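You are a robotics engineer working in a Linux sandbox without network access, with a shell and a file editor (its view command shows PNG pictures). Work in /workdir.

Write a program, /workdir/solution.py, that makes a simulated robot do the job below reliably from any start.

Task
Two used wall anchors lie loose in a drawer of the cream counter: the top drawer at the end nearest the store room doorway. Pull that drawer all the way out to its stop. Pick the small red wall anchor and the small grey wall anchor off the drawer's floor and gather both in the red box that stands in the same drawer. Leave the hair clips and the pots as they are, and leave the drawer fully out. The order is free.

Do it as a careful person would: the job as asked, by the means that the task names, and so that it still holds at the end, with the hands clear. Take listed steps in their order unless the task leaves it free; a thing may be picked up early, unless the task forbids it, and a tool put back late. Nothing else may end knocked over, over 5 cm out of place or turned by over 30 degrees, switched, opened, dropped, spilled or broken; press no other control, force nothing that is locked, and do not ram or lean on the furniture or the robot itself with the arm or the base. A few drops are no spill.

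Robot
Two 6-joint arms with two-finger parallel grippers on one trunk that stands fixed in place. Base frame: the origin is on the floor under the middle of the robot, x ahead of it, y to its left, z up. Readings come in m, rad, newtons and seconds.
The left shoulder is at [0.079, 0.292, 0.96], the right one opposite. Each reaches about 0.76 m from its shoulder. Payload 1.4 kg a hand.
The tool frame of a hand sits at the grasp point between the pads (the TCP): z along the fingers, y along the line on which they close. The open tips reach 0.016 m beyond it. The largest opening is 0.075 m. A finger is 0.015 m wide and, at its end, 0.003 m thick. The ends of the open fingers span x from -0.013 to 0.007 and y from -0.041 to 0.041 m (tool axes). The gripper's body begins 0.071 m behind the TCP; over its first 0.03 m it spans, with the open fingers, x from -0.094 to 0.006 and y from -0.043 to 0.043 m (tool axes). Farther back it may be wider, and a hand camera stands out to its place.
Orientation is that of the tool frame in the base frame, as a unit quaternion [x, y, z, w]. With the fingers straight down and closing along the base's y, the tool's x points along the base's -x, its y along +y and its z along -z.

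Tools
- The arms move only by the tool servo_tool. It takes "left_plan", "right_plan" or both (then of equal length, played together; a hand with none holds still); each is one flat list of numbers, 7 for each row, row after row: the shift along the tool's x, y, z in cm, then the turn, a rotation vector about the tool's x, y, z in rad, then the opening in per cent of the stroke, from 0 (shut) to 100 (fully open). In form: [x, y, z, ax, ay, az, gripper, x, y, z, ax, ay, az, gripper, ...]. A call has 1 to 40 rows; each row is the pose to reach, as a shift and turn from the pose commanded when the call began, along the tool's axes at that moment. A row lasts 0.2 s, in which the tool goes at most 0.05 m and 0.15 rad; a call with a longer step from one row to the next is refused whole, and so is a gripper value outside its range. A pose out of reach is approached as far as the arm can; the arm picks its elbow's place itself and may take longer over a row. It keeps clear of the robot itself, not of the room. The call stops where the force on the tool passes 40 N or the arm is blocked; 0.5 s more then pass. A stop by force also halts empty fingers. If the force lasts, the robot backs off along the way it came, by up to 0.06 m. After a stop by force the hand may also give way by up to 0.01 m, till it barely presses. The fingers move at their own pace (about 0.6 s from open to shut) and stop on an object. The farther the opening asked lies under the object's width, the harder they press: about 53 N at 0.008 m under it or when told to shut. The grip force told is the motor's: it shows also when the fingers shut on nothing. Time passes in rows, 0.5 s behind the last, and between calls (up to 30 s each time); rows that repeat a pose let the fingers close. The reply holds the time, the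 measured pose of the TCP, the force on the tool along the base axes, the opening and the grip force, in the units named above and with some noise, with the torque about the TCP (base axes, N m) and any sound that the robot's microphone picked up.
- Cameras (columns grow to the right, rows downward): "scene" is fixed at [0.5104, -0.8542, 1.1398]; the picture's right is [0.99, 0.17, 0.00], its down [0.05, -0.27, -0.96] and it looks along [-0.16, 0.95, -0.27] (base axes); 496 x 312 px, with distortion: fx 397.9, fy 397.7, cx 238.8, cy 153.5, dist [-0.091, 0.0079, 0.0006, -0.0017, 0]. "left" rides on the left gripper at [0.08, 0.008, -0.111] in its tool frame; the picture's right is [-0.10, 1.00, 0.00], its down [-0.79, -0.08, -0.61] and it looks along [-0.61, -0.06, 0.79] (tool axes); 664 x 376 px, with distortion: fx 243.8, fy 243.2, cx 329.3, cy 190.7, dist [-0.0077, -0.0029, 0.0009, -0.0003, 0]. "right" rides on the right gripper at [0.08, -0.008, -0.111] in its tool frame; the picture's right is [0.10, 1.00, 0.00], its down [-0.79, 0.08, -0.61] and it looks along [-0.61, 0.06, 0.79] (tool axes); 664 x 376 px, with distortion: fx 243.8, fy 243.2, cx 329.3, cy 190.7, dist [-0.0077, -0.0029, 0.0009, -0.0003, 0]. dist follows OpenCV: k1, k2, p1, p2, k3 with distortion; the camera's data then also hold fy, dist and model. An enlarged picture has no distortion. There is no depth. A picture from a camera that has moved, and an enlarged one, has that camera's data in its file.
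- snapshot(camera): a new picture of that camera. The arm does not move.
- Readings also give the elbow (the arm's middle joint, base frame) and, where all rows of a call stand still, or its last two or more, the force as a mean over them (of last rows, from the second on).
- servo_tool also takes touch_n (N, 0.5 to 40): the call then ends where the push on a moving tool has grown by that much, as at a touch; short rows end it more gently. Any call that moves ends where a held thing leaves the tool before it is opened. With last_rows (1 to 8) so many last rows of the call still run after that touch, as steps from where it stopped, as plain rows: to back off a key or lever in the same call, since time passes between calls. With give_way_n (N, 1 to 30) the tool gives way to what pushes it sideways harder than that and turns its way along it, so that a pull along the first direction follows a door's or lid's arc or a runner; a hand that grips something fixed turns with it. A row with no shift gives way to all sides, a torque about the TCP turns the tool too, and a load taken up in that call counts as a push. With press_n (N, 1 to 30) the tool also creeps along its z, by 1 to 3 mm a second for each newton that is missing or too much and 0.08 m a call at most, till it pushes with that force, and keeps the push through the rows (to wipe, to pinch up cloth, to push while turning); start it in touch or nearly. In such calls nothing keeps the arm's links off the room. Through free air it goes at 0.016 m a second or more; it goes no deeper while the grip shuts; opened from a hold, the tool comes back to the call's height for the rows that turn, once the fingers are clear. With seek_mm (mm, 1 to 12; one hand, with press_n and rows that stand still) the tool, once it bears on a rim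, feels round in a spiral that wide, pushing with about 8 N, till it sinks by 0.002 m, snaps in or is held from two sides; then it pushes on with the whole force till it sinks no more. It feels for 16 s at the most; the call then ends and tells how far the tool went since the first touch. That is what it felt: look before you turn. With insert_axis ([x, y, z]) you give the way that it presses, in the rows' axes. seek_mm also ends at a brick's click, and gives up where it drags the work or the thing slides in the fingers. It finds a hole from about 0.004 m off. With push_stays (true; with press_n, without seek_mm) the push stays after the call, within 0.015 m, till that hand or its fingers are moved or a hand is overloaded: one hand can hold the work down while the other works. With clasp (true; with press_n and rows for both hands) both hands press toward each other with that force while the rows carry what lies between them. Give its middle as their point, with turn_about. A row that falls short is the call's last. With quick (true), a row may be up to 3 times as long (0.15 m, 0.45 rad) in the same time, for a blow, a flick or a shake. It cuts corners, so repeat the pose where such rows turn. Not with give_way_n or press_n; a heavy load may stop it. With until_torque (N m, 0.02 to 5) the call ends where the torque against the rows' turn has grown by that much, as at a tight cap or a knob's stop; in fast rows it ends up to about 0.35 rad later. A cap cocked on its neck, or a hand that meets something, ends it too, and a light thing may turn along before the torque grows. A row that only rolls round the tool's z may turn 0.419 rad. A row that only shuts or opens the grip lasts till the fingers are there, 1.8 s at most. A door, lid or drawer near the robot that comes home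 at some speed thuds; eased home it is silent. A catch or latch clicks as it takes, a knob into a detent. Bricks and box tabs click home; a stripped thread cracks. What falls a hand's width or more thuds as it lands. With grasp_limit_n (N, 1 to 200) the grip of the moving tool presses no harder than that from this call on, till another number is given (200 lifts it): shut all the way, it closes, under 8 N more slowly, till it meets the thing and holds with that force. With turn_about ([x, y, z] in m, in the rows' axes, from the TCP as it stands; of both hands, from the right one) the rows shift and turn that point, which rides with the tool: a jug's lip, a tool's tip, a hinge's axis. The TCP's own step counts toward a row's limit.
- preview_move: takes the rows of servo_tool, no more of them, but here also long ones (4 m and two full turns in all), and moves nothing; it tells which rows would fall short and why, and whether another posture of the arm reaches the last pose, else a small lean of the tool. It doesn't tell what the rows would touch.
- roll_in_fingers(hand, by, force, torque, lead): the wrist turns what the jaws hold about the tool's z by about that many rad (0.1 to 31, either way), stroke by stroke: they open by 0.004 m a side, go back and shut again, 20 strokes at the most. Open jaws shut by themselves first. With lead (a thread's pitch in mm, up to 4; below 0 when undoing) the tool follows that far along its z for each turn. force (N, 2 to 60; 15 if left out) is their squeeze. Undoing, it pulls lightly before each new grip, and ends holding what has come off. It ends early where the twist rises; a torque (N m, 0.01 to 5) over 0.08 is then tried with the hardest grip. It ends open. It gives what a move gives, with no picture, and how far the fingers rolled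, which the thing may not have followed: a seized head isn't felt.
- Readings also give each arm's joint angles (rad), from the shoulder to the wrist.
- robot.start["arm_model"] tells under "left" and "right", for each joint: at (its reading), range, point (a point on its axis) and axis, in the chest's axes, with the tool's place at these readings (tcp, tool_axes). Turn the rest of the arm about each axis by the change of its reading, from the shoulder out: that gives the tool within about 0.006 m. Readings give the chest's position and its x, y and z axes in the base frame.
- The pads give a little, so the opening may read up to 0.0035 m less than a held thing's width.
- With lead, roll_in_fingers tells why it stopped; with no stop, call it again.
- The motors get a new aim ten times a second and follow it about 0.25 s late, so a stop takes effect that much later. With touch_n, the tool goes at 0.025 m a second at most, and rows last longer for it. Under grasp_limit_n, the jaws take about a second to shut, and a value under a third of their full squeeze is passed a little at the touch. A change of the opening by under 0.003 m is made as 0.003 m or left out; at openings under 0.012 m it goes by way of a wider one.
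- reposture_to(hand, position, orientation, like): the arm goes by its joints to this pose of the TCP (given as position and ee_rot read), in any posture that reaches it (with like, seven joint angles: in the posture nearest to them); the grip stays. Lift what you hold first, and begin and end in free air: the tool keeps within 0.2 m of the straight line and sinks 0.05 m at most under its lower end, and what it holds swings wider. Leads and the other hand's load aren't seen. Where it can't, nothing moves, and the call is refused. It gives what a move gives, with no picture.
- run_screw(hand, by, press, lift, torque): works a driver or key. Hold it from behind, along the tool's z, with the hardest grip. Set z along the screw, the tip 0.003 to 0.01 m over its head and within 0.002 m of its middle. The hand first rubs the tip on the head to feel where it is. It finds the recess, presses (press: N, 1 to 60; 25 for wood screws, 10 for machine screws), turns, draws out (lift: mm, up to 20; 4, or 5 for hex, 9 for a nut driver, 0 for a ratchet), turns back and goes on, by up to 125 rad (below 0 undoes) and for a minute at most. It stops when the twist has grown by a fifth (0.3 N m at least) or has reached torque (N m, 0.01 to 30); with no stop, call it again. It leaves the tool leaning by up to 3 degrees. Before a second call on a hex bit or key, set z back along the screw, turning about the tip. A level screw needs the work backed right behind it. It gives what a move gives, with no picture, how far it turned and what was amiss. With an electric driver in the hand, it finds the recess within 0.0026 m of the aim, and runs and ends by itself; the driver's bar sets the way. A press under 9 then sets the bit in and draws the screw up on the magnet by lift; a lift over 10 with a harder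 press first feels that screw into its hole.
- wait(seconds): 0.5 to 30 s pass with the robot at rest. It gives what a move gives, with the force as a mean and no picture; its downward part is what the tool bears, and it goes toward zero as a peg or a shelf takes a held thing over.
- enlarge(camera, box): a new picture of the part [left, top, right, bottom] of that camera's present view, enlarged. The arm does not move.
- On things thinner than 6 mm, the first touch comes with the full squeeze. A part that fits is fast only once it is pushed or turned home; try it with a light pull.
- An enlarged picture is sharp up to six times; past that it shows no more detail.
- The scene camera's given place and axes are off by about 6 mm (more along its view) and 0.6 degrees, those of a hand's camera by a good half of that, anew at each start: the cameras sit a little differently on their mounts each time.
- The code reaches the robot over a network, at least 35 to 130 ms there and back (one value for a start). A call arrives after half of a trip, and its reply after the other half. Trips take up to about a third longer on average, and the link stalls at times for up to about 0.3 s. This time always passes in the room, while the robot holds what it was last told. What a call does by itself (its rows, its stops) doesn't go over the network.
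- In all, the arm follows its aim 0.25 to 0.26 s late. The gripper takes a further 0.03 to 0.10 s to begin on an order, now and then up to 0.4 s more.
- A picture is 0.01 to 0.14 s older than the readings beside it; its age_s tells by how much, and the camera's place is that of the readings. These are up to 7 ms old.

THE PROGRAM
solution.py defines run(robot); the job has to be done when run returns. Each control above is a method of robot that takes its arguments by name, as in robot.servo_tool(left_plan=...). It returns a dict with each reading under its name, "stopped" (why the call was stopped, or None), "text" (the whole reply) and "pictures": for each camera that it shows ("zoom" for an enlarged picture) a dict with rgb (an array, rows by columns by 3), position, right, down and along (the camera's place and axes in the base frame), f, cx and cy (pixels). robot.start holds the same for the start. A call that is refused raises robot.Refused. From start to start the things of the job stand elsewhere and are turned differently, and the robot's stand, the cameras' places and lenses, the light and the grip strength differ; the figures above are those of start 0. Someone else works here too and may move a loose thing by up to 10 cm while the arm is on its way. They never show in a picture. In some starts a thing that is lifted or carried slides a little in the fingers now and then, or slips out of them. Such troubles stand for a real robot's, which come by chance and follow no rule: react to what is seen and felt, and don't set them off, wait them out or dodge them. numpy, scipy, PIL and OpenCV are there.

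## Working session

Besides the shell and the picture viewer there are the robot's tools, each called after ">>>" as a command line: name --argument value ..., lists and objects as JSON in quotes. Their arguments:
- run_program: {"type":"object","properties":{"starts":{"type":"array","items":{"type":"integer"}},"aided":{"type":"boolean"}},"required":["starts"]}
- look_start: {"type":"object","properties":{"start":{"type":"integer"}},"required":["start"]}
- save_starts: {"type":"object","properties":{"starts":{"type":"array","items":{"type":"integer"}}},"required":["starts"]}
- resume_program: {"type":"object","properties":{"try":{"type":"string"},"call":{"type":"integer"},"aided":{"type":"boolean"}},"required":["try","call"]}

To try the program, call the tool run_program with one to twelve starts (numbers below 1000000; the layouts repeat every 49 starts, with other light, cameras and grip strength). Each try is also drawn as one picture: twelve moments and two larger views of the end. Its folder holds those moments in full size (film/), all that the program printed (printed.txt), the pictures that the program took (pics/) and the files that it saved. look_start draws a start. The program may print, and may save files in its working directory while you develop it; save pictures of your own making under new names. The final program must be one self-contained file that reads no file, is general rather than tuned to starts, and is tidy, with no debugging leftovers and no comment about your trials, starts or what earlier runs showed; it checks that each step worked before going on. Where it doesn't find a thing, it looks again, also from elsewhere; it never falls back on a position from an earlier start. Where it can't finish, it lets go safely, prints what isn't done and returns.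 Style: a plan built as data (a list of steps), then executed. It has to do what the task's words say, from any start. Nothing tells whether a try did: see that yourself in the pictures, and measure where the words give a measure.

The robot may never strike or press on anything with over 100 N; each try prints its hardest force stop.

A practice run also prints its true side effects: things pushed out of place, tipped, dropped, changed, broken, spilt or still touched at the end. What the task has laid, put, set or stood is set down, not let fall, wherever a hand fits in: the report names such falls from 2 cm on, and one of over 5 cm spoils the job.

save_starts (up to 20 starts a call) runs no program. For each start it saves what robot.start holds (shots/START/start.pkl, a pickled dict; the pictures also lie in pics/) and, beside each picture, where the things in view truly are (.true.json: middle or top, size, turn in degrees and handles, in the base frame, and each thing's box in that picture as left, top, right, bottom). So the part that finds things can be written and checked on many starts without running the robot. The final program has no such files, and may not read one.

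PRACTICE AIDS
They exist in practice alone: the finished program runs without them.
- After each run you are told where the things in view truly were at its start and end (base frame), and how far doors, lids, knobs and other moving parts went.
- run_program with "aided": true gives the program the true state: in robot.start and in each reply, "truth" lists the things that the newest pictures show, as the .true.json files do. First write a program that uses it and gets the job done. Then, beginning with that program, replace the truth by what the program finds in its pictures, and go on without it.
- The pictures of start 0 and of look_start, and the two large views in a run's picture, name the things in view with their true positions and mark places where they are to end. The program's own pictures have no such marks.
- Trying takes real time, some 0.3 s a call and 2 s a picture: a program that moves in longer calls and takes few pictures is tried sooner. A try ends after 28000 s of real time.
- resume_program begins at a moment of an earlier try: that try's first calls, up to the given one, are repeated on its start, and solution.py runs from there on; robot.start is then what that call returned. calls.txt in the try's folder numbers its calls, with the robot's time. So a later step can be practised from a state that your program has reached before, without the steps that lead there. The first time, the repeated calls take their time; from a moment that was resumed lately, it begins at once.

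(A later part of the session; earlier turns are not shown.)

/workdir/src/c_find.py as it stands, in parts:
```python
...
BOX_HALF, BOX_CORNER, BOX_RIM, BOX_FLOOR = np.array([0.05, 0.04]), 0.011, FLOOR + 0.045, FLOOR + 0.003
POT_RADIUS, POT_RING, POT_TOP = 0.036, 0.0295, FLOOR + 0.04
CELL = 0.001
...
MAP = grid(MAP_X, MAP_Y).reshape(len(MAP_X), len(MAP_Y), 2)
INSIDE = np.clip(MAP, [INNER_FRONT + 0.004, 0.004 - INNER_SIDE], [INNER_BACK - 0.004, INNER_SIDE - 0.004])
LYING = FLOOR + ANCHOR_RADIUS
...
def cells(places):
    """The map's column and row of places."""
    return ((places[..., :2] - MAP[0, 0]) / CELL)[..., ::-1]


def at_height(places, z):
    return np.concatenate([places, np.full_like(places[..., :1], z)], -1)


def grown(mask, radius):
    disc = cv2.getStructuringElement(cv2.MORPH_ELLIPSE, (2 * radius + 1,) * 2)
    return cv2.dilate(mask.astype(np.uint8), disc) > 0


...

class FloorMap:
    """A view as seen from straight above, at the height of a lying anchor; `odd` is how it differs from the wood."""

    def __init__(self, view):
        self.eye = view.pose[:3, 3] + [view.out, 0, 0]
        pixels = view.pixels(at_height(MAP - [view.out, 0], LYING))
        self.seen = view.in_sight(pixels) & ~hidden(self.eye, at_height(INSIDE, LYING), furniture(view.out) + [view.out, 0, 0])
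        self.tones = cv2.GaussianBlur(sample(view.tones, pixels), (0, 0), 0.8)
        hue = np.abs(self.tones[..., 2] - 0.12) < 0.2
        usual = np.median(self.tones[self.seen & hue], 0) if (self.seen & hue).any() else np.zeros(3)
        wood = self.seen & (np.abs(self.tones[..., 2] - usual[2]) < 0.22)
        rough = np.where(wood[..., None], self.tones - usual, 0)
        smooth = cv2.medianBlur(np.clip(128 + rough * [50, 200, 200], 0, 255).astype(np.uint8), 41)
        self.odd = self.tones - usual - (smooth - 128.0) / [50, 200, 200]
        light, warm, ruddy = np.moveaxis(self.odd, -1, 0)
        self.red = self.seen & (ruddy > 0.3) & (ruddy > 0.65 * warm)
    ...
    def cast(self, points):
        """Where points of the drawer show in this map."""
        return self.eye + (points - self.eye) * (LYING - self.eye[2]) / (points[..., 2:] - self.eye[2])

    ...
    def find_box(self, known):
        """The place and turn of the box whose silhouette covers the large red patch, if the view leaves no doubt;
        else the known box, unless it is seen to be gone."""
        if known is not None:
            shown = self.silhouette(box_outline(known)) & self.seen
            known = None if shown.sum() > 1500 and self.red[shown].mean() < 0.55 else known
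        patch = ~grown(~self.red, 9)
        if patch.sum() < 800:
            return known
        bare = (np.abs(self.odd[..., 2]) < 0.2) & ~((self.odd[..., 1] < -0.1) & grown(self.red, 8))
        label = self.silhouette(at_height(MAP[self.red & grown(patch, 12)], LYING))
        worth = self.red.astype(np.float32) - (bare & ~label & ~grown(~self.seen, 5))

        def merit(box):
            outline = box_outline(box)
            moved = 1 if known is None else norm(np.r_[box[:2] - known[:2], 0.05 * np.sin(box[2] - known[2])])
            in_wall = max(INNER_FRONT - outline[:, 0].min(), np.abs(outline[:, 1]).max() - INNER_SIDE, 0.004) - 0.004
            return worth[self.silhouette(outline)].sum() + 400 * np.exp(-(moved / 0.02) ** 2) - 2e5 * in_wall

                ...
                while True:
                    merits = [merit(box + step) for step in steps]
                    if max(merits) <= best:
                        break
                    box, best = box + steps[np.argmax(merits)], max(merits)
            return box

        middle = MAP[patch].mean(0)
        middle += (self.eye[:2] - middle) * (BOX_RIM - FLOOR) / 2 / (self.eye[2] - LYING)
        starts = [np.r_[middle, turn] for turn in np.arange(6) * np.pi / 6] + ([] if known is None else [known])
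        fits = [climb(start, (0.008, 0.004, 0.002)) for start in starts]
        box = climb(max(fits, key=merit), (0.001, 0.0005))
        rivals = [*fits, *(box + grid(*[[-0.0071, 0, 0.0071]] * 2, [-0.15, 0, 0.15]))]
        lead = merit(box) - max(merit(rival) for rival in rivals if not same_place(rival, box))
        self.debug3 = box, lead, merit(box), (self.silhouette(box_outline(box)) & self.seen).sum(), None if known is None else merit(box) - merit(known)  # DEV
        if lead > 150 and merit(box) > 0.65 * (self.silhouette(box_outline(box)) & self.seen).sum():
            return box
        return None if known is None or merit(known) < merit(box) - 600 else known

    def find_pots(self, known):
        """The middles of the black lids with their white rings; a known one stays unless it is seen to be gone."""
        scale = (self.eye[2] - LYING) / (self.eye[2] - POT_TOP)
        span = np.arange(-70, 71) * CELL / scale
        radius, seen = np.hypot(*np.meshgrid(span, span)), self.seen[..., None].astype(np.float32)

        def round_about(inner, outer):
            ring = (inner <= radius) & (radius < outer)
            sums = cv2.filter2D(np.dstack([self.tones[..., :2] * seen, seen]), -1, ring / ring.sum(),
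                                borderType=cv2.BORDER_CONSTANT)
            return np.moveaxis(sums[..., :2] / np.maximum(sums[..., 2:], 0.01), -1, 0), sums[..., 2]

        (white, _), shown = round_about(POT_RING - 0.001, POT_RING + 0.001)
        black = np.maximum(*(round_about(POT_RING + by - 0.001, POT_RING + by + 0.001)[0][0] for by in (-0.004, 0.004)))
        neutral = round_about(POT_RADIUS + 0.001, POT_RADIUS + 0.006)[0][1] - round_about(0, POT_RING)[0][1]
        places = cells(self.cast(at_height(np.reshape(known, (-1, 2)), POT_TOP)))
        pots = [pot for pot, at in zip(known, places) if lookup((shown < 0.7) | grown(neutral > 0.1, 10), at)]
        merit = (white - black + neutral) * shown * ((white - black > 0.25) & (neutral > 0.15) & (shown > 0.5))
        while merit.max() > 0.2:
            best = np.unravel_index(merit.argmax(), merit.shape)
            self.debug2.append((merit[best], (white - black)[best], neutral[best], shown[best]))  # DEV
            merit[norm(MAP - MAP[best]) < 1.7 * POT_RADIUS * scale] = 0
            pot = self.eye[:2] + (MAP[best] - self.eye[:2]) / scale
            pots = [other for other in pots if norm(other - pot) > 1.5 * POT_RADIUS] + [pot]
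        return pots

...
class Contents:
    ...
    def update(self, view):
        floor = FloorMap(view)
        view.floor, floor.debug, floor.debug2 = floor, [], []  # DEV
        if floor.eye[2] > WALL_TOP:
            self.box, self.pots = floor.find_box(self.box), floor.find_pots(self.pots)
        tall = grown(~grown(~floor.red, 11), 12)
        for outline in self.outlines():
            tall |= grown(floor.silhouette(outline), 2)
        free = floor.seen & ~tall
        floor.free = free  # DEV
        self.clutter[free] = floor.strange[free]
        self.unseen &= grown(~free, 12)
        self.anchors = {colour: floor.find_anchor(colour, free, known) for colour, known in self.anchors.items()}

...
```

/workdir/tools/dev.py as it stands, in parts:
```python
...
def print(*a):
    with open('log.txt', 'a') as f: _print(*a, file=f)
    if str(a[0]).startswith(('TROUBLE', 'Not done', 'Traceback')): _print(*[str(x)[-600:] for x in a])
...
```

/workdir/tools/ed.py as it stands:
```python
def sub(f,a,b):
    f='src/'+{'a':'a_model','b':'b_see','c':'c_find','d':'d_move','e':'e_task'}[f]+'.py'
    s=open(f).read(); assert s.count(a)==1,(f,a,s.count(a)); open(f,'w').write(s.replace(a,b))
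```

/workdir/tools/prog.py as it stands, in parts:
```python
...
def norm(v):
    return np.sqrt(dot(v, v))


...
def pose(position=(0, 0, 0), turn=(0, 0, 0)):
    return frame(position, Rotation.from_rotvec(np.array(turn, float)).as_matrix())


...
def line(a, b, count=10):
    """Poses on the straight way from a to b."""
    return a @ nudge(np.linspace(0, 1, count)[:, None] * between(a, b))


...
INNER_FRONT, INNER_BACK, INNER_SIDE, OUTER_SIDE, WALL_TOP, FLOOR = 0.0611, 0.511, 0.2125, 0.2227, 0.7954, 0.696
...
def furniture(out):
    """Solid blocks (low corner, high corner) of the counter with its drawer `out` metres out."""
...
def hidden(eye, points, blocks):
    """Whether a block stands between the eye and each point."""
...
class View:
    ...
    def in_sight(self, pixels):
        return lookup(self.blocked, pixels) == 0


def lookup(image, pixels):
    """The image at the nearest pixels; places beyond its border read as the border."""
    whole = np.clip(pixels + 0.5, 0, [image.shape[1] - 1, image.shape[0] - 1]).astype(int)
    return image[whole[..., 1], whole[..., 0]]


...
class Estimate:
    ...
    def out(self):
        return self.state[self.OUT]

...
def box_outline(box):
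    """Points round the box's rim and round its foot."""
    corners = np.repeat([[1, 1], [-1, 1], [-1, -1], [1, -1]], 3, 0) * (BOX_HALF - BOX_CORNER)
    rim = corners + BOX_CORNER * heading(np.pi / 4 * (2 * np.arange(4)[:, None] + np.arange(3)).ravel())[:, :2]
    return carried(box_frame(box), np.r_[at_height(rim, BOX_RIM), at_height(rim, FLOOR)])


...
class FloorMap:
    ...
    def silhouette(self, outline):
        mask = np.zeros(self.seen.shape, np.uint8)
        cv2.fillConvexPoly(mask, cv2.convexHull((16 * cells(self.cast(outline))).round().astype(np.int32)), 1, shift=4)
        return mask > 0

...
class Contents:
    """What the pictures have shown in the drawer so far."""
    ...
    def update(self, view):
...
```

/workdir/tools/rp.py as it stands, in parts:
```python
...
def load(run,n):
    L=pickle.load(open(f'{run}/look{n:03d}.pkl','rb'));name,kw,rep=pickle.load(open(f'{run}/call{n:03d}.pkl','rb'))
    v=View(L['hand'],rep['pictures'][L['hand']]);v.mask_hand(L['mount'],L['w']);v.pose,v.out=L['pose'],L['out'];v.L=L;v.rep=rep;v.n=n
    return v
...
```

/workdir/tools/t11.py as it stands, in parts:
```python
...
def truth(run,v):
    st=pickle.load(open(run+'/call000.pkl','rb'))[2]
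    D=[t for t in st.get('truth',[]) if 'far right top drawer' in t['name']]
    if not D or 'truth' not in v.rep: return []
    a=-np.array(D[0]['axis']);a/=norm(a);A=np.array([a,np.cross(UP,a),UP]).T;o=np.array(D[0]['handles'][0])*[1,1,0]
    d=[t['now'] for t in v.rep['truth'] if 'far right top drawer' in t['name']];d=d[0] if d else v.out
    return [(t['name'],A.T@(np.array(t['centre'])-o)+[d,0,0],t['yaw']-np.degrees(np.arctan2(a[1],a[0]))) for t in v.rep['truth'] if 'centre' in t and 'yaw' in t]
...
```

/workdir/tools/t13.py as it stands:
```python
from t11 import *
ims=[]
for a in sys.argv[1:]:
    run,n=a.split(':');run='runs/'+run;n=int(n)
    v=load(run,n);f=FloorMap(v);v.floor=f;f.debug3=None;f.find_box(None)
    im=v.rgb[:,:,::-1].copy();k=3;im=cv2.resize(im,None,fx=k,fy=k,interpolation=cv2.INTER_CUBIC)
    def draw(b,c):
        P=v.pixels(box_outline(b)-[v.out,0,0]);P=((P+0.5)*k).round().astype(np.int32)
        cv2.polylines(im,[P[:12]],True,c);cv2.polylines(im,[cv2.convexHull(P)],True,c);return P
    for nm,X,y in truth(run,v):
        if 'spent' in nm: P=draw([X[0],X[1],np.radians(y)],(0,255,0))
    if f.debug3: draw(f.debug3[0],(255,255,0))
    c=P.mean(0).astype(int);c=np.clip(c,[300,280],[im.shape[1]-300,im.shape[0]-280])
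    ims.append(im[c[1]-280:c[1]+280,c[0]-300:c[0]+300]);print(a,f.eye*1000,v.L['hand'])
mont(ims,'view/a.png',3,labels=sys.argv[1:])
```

View /workdir/view/a.png

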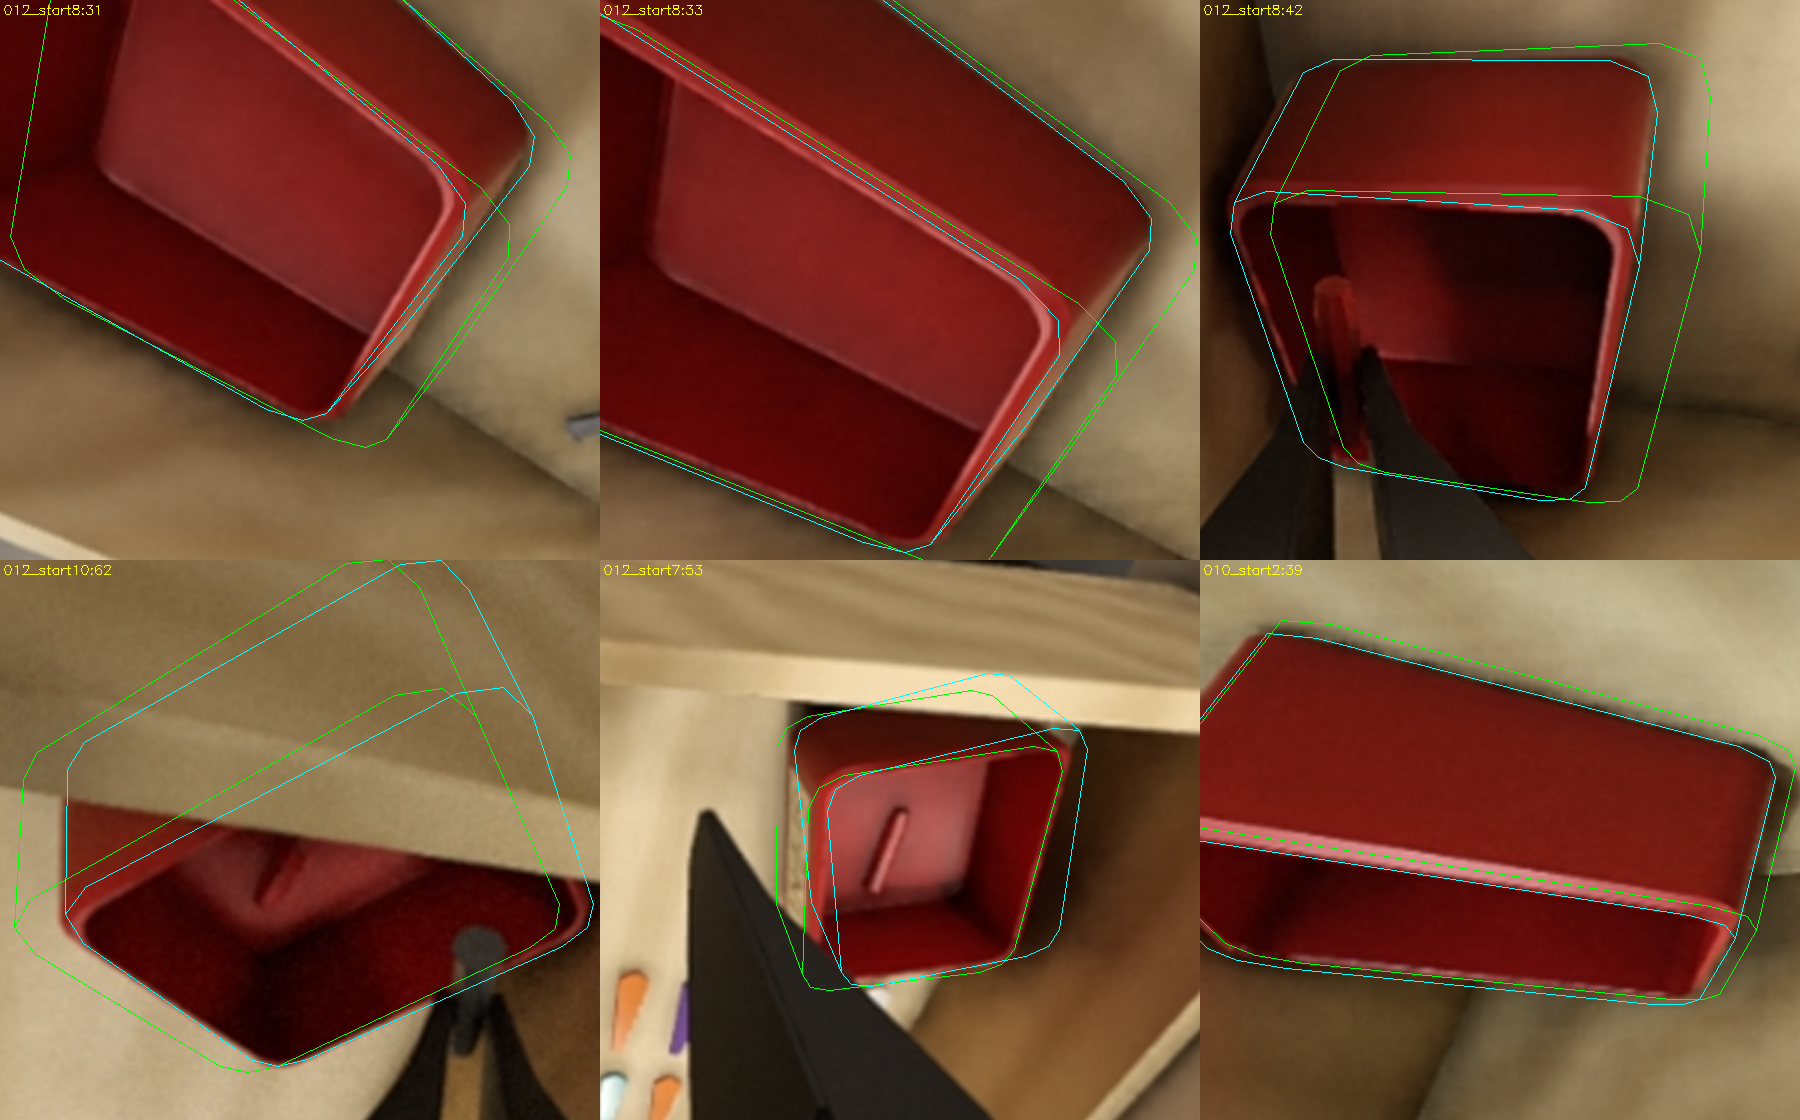

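```bash
cd /workdir && python3 - <<'E'
import sys;sys.path.insert(0,'tools')
from ed import sub
sub('c','''class FloorMap:
    """A view as seen from straight above, at the height of a lying anchor; `odd` is how it differs from the wood."""

    def __init__(self, view):
        self.eye = view.pose[:3, 3] + [view.out, 0, 0]
        pixels = view.pixels(at_height(MAP - [view.out, 0], LYING))
        self.seen = view.in_sight(pixels) & ~hidden(self.eye, at_height(INSIDE, LYING), furniture(view.out) + [view.out, 0, 0])
''','''class DrawerMap:
    """A view redrawn as from straight above, true to scale at one height; `odd` is how it differs from the wood."""

    def __init__(self, view, height):
        self.eye, self.height = view.pose[:3, 3] + [view.out, 0, 0], height
        pixels = view.pixels(at_height(MAP - [view.out, 0], height))
        behind = hidden(self.eye, at_height(INSIDE, height), furniture(view.out) + [view.out, 0, 0])
        self.seen = view.in_sight(pixels) & ~behind
''')
sub('c','(points - self.eye) * (LYING - self.eye[2])','(points - self.eye) * (self.height - self.eye[2])')
sub('c','at_height(MAP[self.red & grown(patch, 12)], LYING))','at_height(MAP[self.red & grown(patch, 12)], self.height))')
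sub('c','''        middle += (self.eye[:2] - middle) * (BOX_RIM - FLOOR) / 2 / (self.eye[2] - LYING)
''','''        middle -= (self.eye[:2] - middle) * (BOX_RIM - FLOOR) / 2 / (self.eye[2] - self.height)
''')
sub('c','''        return None if known is None or merit(known) < merit(box) - 600 else known
''','''        moved = known is None or (norm(box[:2] - known[:2]) > 0.015 and merit(box) > merit(known) + 600)
        return None if moved else known
''')
s=open('src/c_find.py').read()
a=s.index('        scale = (self.eye[2] - LYING) / (self.eye[2] - POT_TOP)'); b=s.index('        def round_about(')
s=s[:a]+'''        span = np.arange(-45, 46) * CELL
        radius, seen = np.hypot(*np.meshgrid(span, span)), self.seen[..., None].astype(np.float32)

'''+s[b:]
open('src/c_find.py','w').write(s)
sub('c','''        places = cells(self.cast(at_height(np.reshape(known, (-1, 2)), POT_TOP)))
        pots = [pot for pot, at in zip(known, places) if lookup((shown < 0.7) | grown(neutral > 0.1, 10), at)]
''','''        pots = [pot for pot in known if lookup((shown < 0.7) | grown(neutral > 0.1, 8), cells(pot))]
''')
sub('c','''            merit[norm(MAP - MAP[best]) < 1.7 * POT_RADIUS * scale] = 0
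            pot = self.eye[:2] + (MAP[best] - self.eye[:2]) / scale
            pots = [other for other in pots if norm(other - pot) > 1.5 * POT_RADIUS] + [pot]
''','''            merit[norm(MAP - MAP[best]) < 1.7 * POT_RADIUS] = 0
            pots = [other for other in pots if norm(other - MAP[best]) > 1.5 * POT_RADIUS] + [MAP[best]]
''')
sub('c','''        floor = FloorMap(view)
        view.floor, floor.debug, floor.debug2 = floor, [], []  # DEV
        if floor.eye[2] > WALL_TOP:
            self.box, self.pots = floor.find_box(self.box), floor.find_pots(self.pots)
''','''        floor = DrawerMap(view, LYING)
        view.floor, floor.debug, floor.debug2 = floor, [], []  # DEV
        if floor.eye[2] > WALL_TOP:
            tops = DrawerMap(view, POT_TOP)
            tops.debug2 = floor.debug2  # DEV
            self.box, self.pots = tops.find_box(self.box), tops.find_pots(self.pots)
''')
E
sed -i 's/FloorMap(v)/DrawerMap(v,POT_TOP)/' tools/t19.py tools/t13.py; tools/build.sh; grep -n "FloorMap" tools/*.py | grep -v "^tools/prog" | cut -c1-120; cat tools/replay.py | head -50
```

```text
"""replay the whole estimate on logged runs; prints landmark errors. usage: replay.py tag runs..."""
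from t11 import *
def replay(run):
    M=pickle.load(open(run+'/marks.pkl','rb'));E=Estimate();told={};rows=[];last=None;things=[]
    for n in range(len(glob.glob(run+'/call*.pkl'))):
        name,kw,rep=pickle.load(open(f'{run}/call{n:03d}.pkl','rb'))
        if name!='snapshot': last=rep;continue
        if len(rows)>=30: break
        L=pickle.load(open(f'{run}/look{n:03d}.pkl','rb'));h=L['hand'];v=View(h,rep['pictures'][h]);v.rep=rep
        if h not in told:
            told[h]=inv(frame(last[h+'_position'],Rotation.from_quat(last[h+'_ee_rot']).as_matrix()))@v.told;E.mount[h]=L['mount']
        v.mask_hand(L['mount'],L['w'])
        if abs(L['out']-E.out)>0.02: E.set_out(min(L['out']+.002,TRAVEL),.005)
        q=arm_joints(h,v.told@inv(told[h]))
        ok=E.take(v,q,np.reshape(things,(-1,2,3))) if Estimate.take.__code__.co_argcount>3 else E.take(v,q)
        for nm,X,y in truth(run,v):
            if 'spent' in nm: things=[[o.min(0)+[.006,.006,0],o.max(0)-[.006,.006,0]] for o in (box_outline([X[0],X[1],np.radians(y)]),pot_outline(np.array([.405,-.01])),pot_outline(np.array([.405,-.11])))]
        errs=[]
        for k,px,X in M.get(n,[]):
            eye=v.pose[:3,3]+[v.out,0,0];d=v.pose[:3,:3]@inv(v.lens)@np.r_[px,1];errs.append(((eye+d*(X[2]-eye[2])/d[2])-X)[:2]*1000)
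        d=[t['now'] for t in rep.get('truth',[]) if 'far right top drawer' in t['name']]
        rows.append((run,n,h,ok,v.fit.found,v.fit.expected,v.fit.surprise,v.pose[2,3],np.mean(errs,0) if errs else None,(E.out-d[0])*1000 if d else 0,v.pose,v.out))
    return rows
if __name__=='__main__':
    from multiprocessing import Pool
    cv2.setNumThreads(1)
    R=sum(Pool(2).map(replay,sys.argv[2:],1),[]);pickle.dump(R,open(f'/tmp/rep_{sys.argv[1]}.pkl','wb'))
    for nm,sel in ('high',lambda r:r[7]>0.9),('low',lambda r:r[7]<=0.9):
        e=np.array([r[8] for r in R if r[8] is not None and sel(r)]);print(nm,len(e),'mean',e.mean(0),'sd',e.std(0),'p90 %.1f max %.1f'%(np.percentile(norm(e),90),norm(e).max()))
    o=np.array([r[9] for r in R if r[11]>.35]);print('out err mean %.1f sd %.1f'%(o.mean(),o.std()),'unfitted',[(r[0][5:],r[1],r[4],r[5],round(r[6])) for r in R if not r[3]])
    print('worst',[(r[0][5:],r[1],*r[8].round()) for r in R if r[8] is not None and norm(r[8])>6.5].__repr__().replace('np.float64',''))
```

```bash
cd /workdir && ls -lt /tmp/rep_*.pkl | head -3; ls runs/*/marks.pkl; cat > tools/t20.py <<'E'
"""contents perception with replayed poses: t20.py tag"""
from t11 import *
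import multiprocessing as mp
def one(rows):
    C=Contents();out=[]
    for r in rows:
        run,n=r[:2];v=load(run,n);v.pose,v.out=r[10],r[11]
        if v.out<0.15 or v.pose[2,3]<BOX_RIM+0.02: continue
        before=C.box;C.update(v);T=truth(run,v)
        B=[np.array([X[0],X[1],np.radians(y)]) for nm,X,y in T if 'spent' in nm]
        P=[X[:2] for nm,X,y in T if 'pot' in nm or 'wax' in nm]
        A=[X for nm,X,y in T if 'anchor' in nm]
        be=None if C.box is None else (0,0) if not B else (norm(C.box[:2]-B[0][:2])*1000,np.degrees(np.arcsin(abs(np.sin(C.box[2]-B[0][2])))))
        pe=[min(norm(p-q) for q in P)*1000 for p in C.pots] if len(P)==2 else []
        false=[(c,ctr*1000,round(mis,2)) for c,ctr,L,W,mis,*_ in v.floor.debug if mis<1 and not any(norm(X[:2]-ctr)<0.015 for X in A)]
        out.append((run,n,be,C.box is before,len(C.pots),pe,false,v.pose[2,3]))
    return out
if __name__=='__main__':
    cv2.setNumThreads(1)
    R=pickle.load(open(f'/tmp/rep_{sys.argv[1]}.pkl','rb'));runs=sorted({r[0] for r in R})
    with mp.Pool(2) as p: O=sum(p.map(one,[[r for r in R if r[0]==run] for run in runs],1),[])
    e=np.array([o[2] for o in O if o[2] and not o[3]]);print('box new',len(e),np.percentile(e,[50,95,100],axis=0).T,'kept',sum(o[3] and o[2] is not None for o in O))
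    print('none',[(o[0][5:],o[1]) for o in O if o[2] is None])
    print('bad',[(o[0][5:],o[1],np.array(o[2]),round(o[7],2)) for o in O if o[2] and not o[3] and (o[2][0]>5 or o[2][1]>4)])
    pe=np.concatenate([o[5] for o in O]);print('pots',np.bincount([o[4] for o in O]),np.percentile(pe,[50,95,100]) if len(pe) else '',[(o[0][5:],o[1],o[4]) for o in O if o[4]!=2])
    print('false',[(o[0][5:],o[1],o[6]) for o in O if o[6]])
E
export OMP_NUM_THREADS=1; time python3 tools/replay.py z runs/010_start{2,3,5,6,7,15} runs/012_*; time python3 tools/t20.py z | sed 's/np.float64//g; s/array//g'
```

```text
-rw-r--r-- 1 agent agent 79752 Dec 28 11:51 /tmp/rep_v2.pkl
-rw-r--r-- 1 agent agent 79752 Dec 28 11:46 /tmp/rep_v1.pkl
-rw-r--r-- 1 agent agent 75373 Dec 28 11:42 /tmp/rep_base.pkl
runs/010_start15/marks.pkl
runs/010_start2/marks.pkl
runs/010_start3/marks.pkl
runs/010_start5/marks.pkl
runs/010_start6/marks.pkl
runs/010_start7/marks.pkl
runs/012_start10/marks.pkl
runs/012_start11/marks.pkl
runs/012_start12/marks.pkl
runs/012_start7/marks.pkl
runs/012_start8/marks.pkl
runs/012_start9/marks.pkl
high 79 mean [-0.1 -0.4] sd [1.3 1.2] p90 2.8 max 4.6
low 75 mean [-1.  -0.6] sd [1.9 2.3] p90 5.1 max 6.8
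out err mean -0.8 sd 0.6 unfitted [('010_start2', 83, np.int64(29), 34, 0), ('010_start15', 55, np.int64(99), 217, 18), ('012_start7', 38, np.int64(20), 23, 0)]
worst [('010_start15', 36, (-5.0), (-4.0)), ('012_start12', 33, (-3.0), (-6.0))]
box new 140 [[ 2.2  6.4 10.3]
 [ 0.8  2.9  7.3]] kept 62
none [('010_start15', 16), ('010_start15', 55), ('010_start15', 57), ('010_start15', 60), ('010_start15', 62), ('010_start15', 66), ('010_start2', 15), ('010_start3', 16), ('010_start5', 16), ('010_start6', 17), ('010_start7', 16), ('012_start10', 15), ('012_start11', 16), ('012_start12', 16), ('012_start7', 17), ('012_start8', 18), ('012_start9', 16)]
bad [('010_start15', 32, ([6.2, 1.5]), (0.88)), ('010_start15', 36, ([5.9, 2. ]), (0.83)), ('010_start15', 64, ([8. , 0.8]), (0.97)), ('010_start15', 75, ([10.,  2.]), (0.98)), ('010_start15', 77, ([10.3,  3.8]), (0.92)), ('010_start2', 29, ([6.4, 2.6]), (0.85)), ('010_start2', 35, ([6. , 1.8]), (0.85)), ('010_start2', 77, ([6. , 0.7]), (0.95)), ('010_start2', 83, ([6. , 0.1]), (0.83)), ('010_start6', 71, ([0.5, 4.5]), (0.88)), ('010_start7', 32, ([5.6, 0.3]), (0.86)), ('010_start7', 65, ([5.4, 0.8]), (0.89)), ('010_start7', 82, ([5.1, 1.5]), (0.89)), ('012_start10', 62, ([6.8, 1.5]), (0.85)), ('012_start10', 68, ([5.5, 1.5]), (0.85)), ('012_start11', 43, ([5.1, 2.8]), (0.85)), ('012_start7', 82, ([5.5, 1.2]), (0.89)), ('012_start8', 42, ([4.9, 7.3]), (0.85)), ('012_start8', 53, ([3.1, 5.4]), (0.86)), ('012_start8', 56, ([9.7, 3.8]), (0.96)), ('012_start8', 58, ([8.4, 4.2]), (0.89)), ('012_start9', 43, ([6.3, 0.5]), (0.86)), ('012_start9', 50, ([5.4, 1.7]), (0.86)), ('012_start9', 56, ([5.7, 0.6]), (0.88)), ('012_start9', 60, ([7.5, 1.8]), (0.83))]
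pots [ 35  18 157   8   1] [  2.8  12.3 360.4] [('010_start15', 16, 0), ('010_start15', 18, 0), ('010_start15', 27, 1), ('010_start15', 55, 0), ('010_start15', 60, 4), ('010_start15', 66, 0), ('010_start2', 15, 0), ('010_start2', 17, 0), ('010_start2', 25, 1), ('010_start2', 27, 1), ('010_start2', 29, 1), ('010_start2', 35, 1), ('010_start2', 39, 1), ('010_start2', 52, 1), ('010_start3', 16, 0), ('010_start3', 18, 0), ('010_start3', 27, 0), ('010_start5', 16, 0), ('010_start5', 18, 0), ('010_start5', 27, 0), ('010_start5', 30, 1), ('010_start5', 32, 1), ('010_start5', 37, 1), ('010_start6', 17, 0), ('010_start6', 19, 0), ('010_start6', 28, 0), ('010_start7', 16, 0), ('010_start7', 18, 0), ('010_start7', 26, 0), ('010_start7', 28, 1), ('010_start7', 86, 3), ('010_start7', 93, 3), ('010_start7', 96, 3), ('010_start7', 98, 3), ('010_start7', 100, 3), ('010_start7', 102, 3), ('012_start10', 15, 0), ('012_start10', 17, 0), ('012_start10', 26, 0), ('012_start10', 28, 1), ('012_start10', 30, 1), ('012_start10', 34, 1), ('012_start10', 39, 1), ('012_start10', 46, 1), ('012_start11', 16, 0), ('012_start11', 18, 0), ('012_start11', 27, 0), ('012_start12', 16, 0), ('012_start12', 18, 0), ('012_start12', 27, 0), ('012_start7', 17, 0), ('012_start7', 19, 0), ('012_start7', 28, 0), ('012_start8', 18, 0), ('012_start8', 20, 0), ('012_start8', 29, 1), ('012_start8', 74, 3), ('012_start8', 76, 3), ('012_start9', 16, 0), ('012_start9', 18, 0), ('012_start9', 26, 0), ('012_start9', 28, 1)]
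false [('010_start15', 55, [('grey', ([ 281.7, -221.3]), (0.88))]), ('010_start15', 66, [('grey', ([ 377.9, -162. ]), (0.43))]), ('010_start15', 77, [('grey', ([510.3, 223.5]), (0.96))]), ('010_start5', 18, [('grey', ([383.7, 209.2]), (0.83))]), ('010_start6', 28, [('grey', ([507.4, 206.3]), (0.85))]), ('012_start7', 53, [('grey', ([268.1,  66.7]), (0.97))]), ('012_start8', 20, [('grey', ([ 434.9, -156.1]), (0.75))])]
real	4m14.018s
user	7m32.481s
sys	0m15.559s

real	3m33.891s
user	6m23.759s
sys	0m16.148s
```

```bash
cd /workdir && sed -i "s|    v=load(run,n);f=DrawerMap|    v=load(run,n);rr=[r for r in pickle.load(open('/tmp/rep_z.pkl','rb')) if r[0]==run and r[1]==n]\n    if rr: v.pose,v.out=rr[0][10:12]\n    f=DrawerMap|" tools/t13.py && python3 tools/t13.py 010_start15:75 010_start15:77 012_start8:42 012_start8:56 012_start8:58 012_start9:60
```

```text
010_start15:75 [ 335.1 -220.   981.4] right
010_start15:77 [ 336.  -213.6  923.7] right
012_start8:42 [133.1 -22.6 846.9] left
012_start8:56 [ 195.  -234.2  961.5] right
012_start8:58 [ 194.6 -228.2  888.1] right
012_start9:60 [ 170.1 -195.7  833.4] right
```

View /workdir/view/a.png

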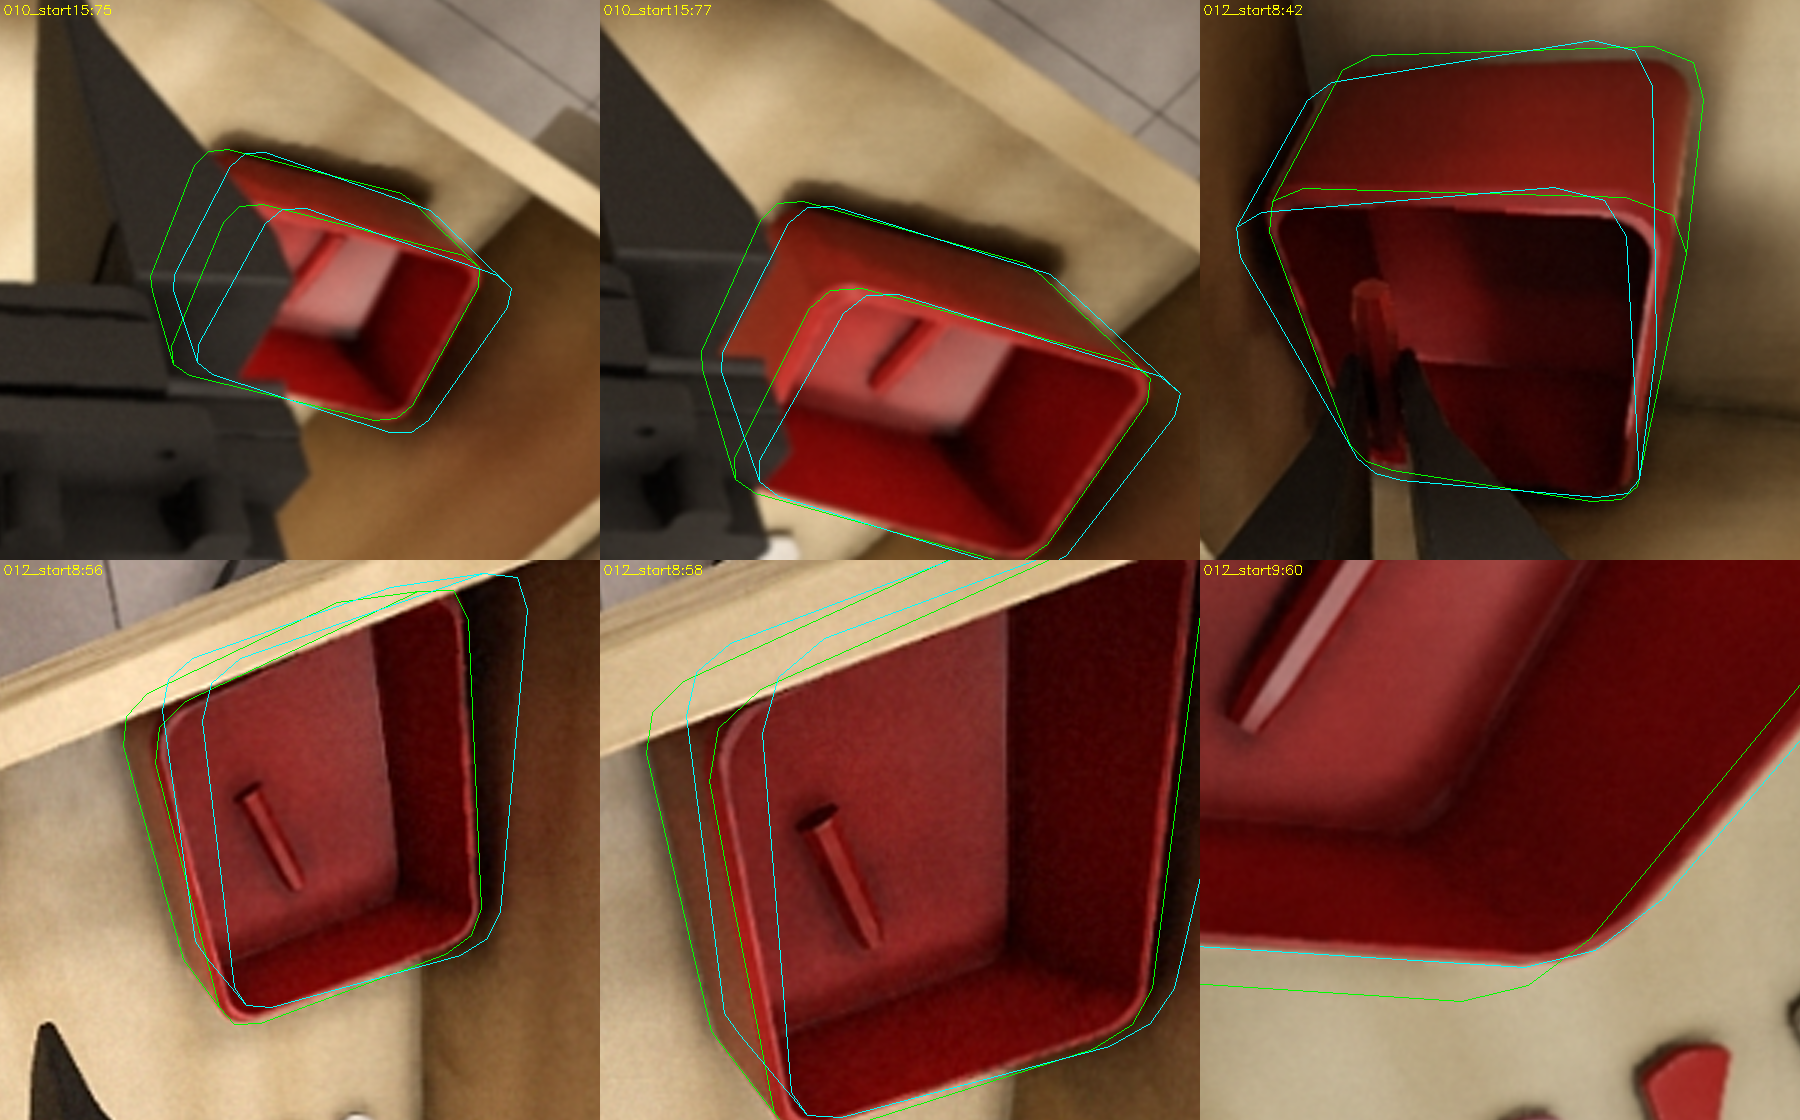

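```bash
cd /workdir && cat > tools/t21.py <<'E'
from t11 import *
R=pickle.load(open('/tmp/rep_z.pkl','rb'));I=[];O=[]
for r in R[::2]:
    run,n=r[:2];v=load(run,n);v.pose,v.out=r[10],r[11]
    if v.out<0.15 or v.pose[2,3]<0.83: continue
    B=[np.array([X[0],X[1],np.radians(y)]) for nm,X,y in truth(run,v) if 'spent' in nm]
    if not B: continue
    f=DrawerMap(v,POT_TOP);s=f.silhouette(box_outline(B[0]));ok=~grown(~f.seen,4)
    I.append(f.odd[~grown(~s,5)&~grown(~s,0)&~(~grown(~s,12))&ok]);O.append(f.odd[grown(s,14)&~grown(s,6)&ok])
I=np.concatenate(I);O=np.concatenate(O);ims=[]
for D in I,O:
    H=np.histogram2d(D[:,2],D[:,1]-D[:,2],[np.linspace(-.3,2.2,251),np.linspace(-1,1,201)])[0]
    im=cv2.applyColorMap(np.clip(np.log1p(H)*32,0,255).astype(np.uint8)[::-1],cv2.COLORMAP_INFERNO);im=cv2.resize(im,None,fx=3,fy=3,interpolation=cv2.INTER_NEAREST)
    for y in np.arange(0,2.1,.25): cv2.line(im,(0,int((2.2-y)*300)),(600,int((2.2-y)*300)),(90,90,90));cv2.putText(im,'%.2f'%y,(0,int((2.2-y)*300)),0,.4,(255,255,255))
    for x in np.arange(-.75,1,.25): cv2.line(im,(int((x+1)*300),0),(int((x+1)*300),750),(90,90,90));cv2.putText(im,'%.2f'%x,(int((x+1)*300),745),0,.4,(255,255,255))
    ims.append(im)
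cv2.imwrite('view/a.png',np.hstack(ims))
E
python3 tools/t21.py
```

```text
(no output)
```

View /workdir/view/a.png

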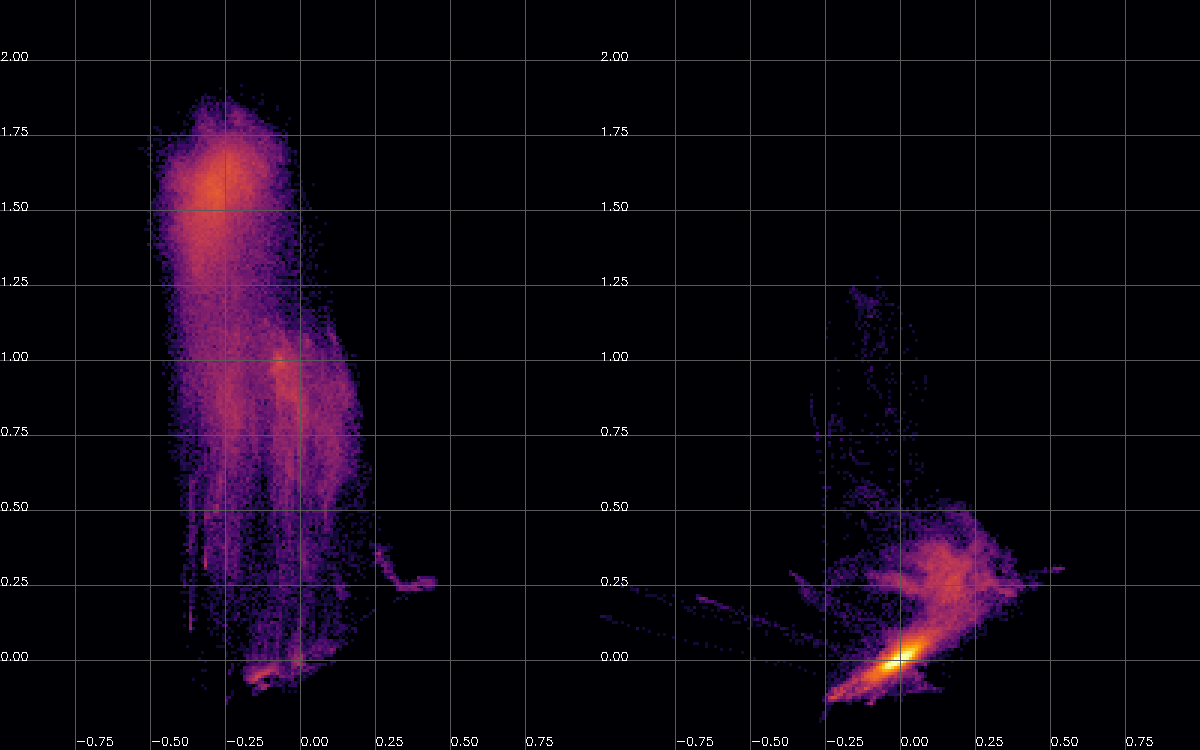

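```bash
cd /workdir && python3 - <<'E'
import sys;sys.path.insert(0,'tools')
from ed import sub
s=open('src/c_find.py').read()
a=s.index('        patch = ~grown(~self.red, 9)\n'); b=s.index('        def merit(box):')
s=s[:a]+'''        worth = np.clip((self.odd[..., 2] - 0.5) / 0.15, -1, 1) * self.seen
        patch = grown(~grown(~self.red, 8), 11) & (worth > 0)
        if patch.sum() < 1500:
            return known
        hull = self.silhouette(at_height(MAP[patch], self.height))
        worth[hull] = self.red[hull]
        worth[(worth < 0) & grown(~self.seen, 4)] = 0

'''+s[b:]
open('src/c_find.py','w').write(s)
E
tools/build.sh; python3 tools/t13.py 010_start15:75 010_start15:77 012_start8:42 012_start8:56 012_start8:58 012_start7:53; export OMP_NUM_THREADS=1; time python3 tools/t20.py z | sed 's/np.float64//g; s/array//g' | head -3
```

```text
010_start15:75 [ 335.1 -220.   981.4] right
010_start15:77 [ 336.  -213.6  923.7] right
012_start8:42 [133.1 -22.6 846.9] left
012_start8:56 [ 195.  -234.2  961.5] right
012_start8:58 [ 194.6 -228.2  888.1] right
012_start7:53 [ 264.8 -274.3  951.3] right
box new 159 [[ 2.9  6.4 42.6]
 [ 0.8  2.7 18. ]] kept 47
none [('010_start15', 16), ('010_start15', 66), ('010_start2', 15), ('010_start3', 16), ('010_start5', 16), ('010_start6', 17), ('010_start7', 16), ('012_start10', 15), ('012_start11', 16), ('012_start12', 16), ('012_start7', 17), ('012_start8', 18), ('012_start9', 16)]
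real	2m17.303s
user	4m10.971s
sys	0m10.958s
```

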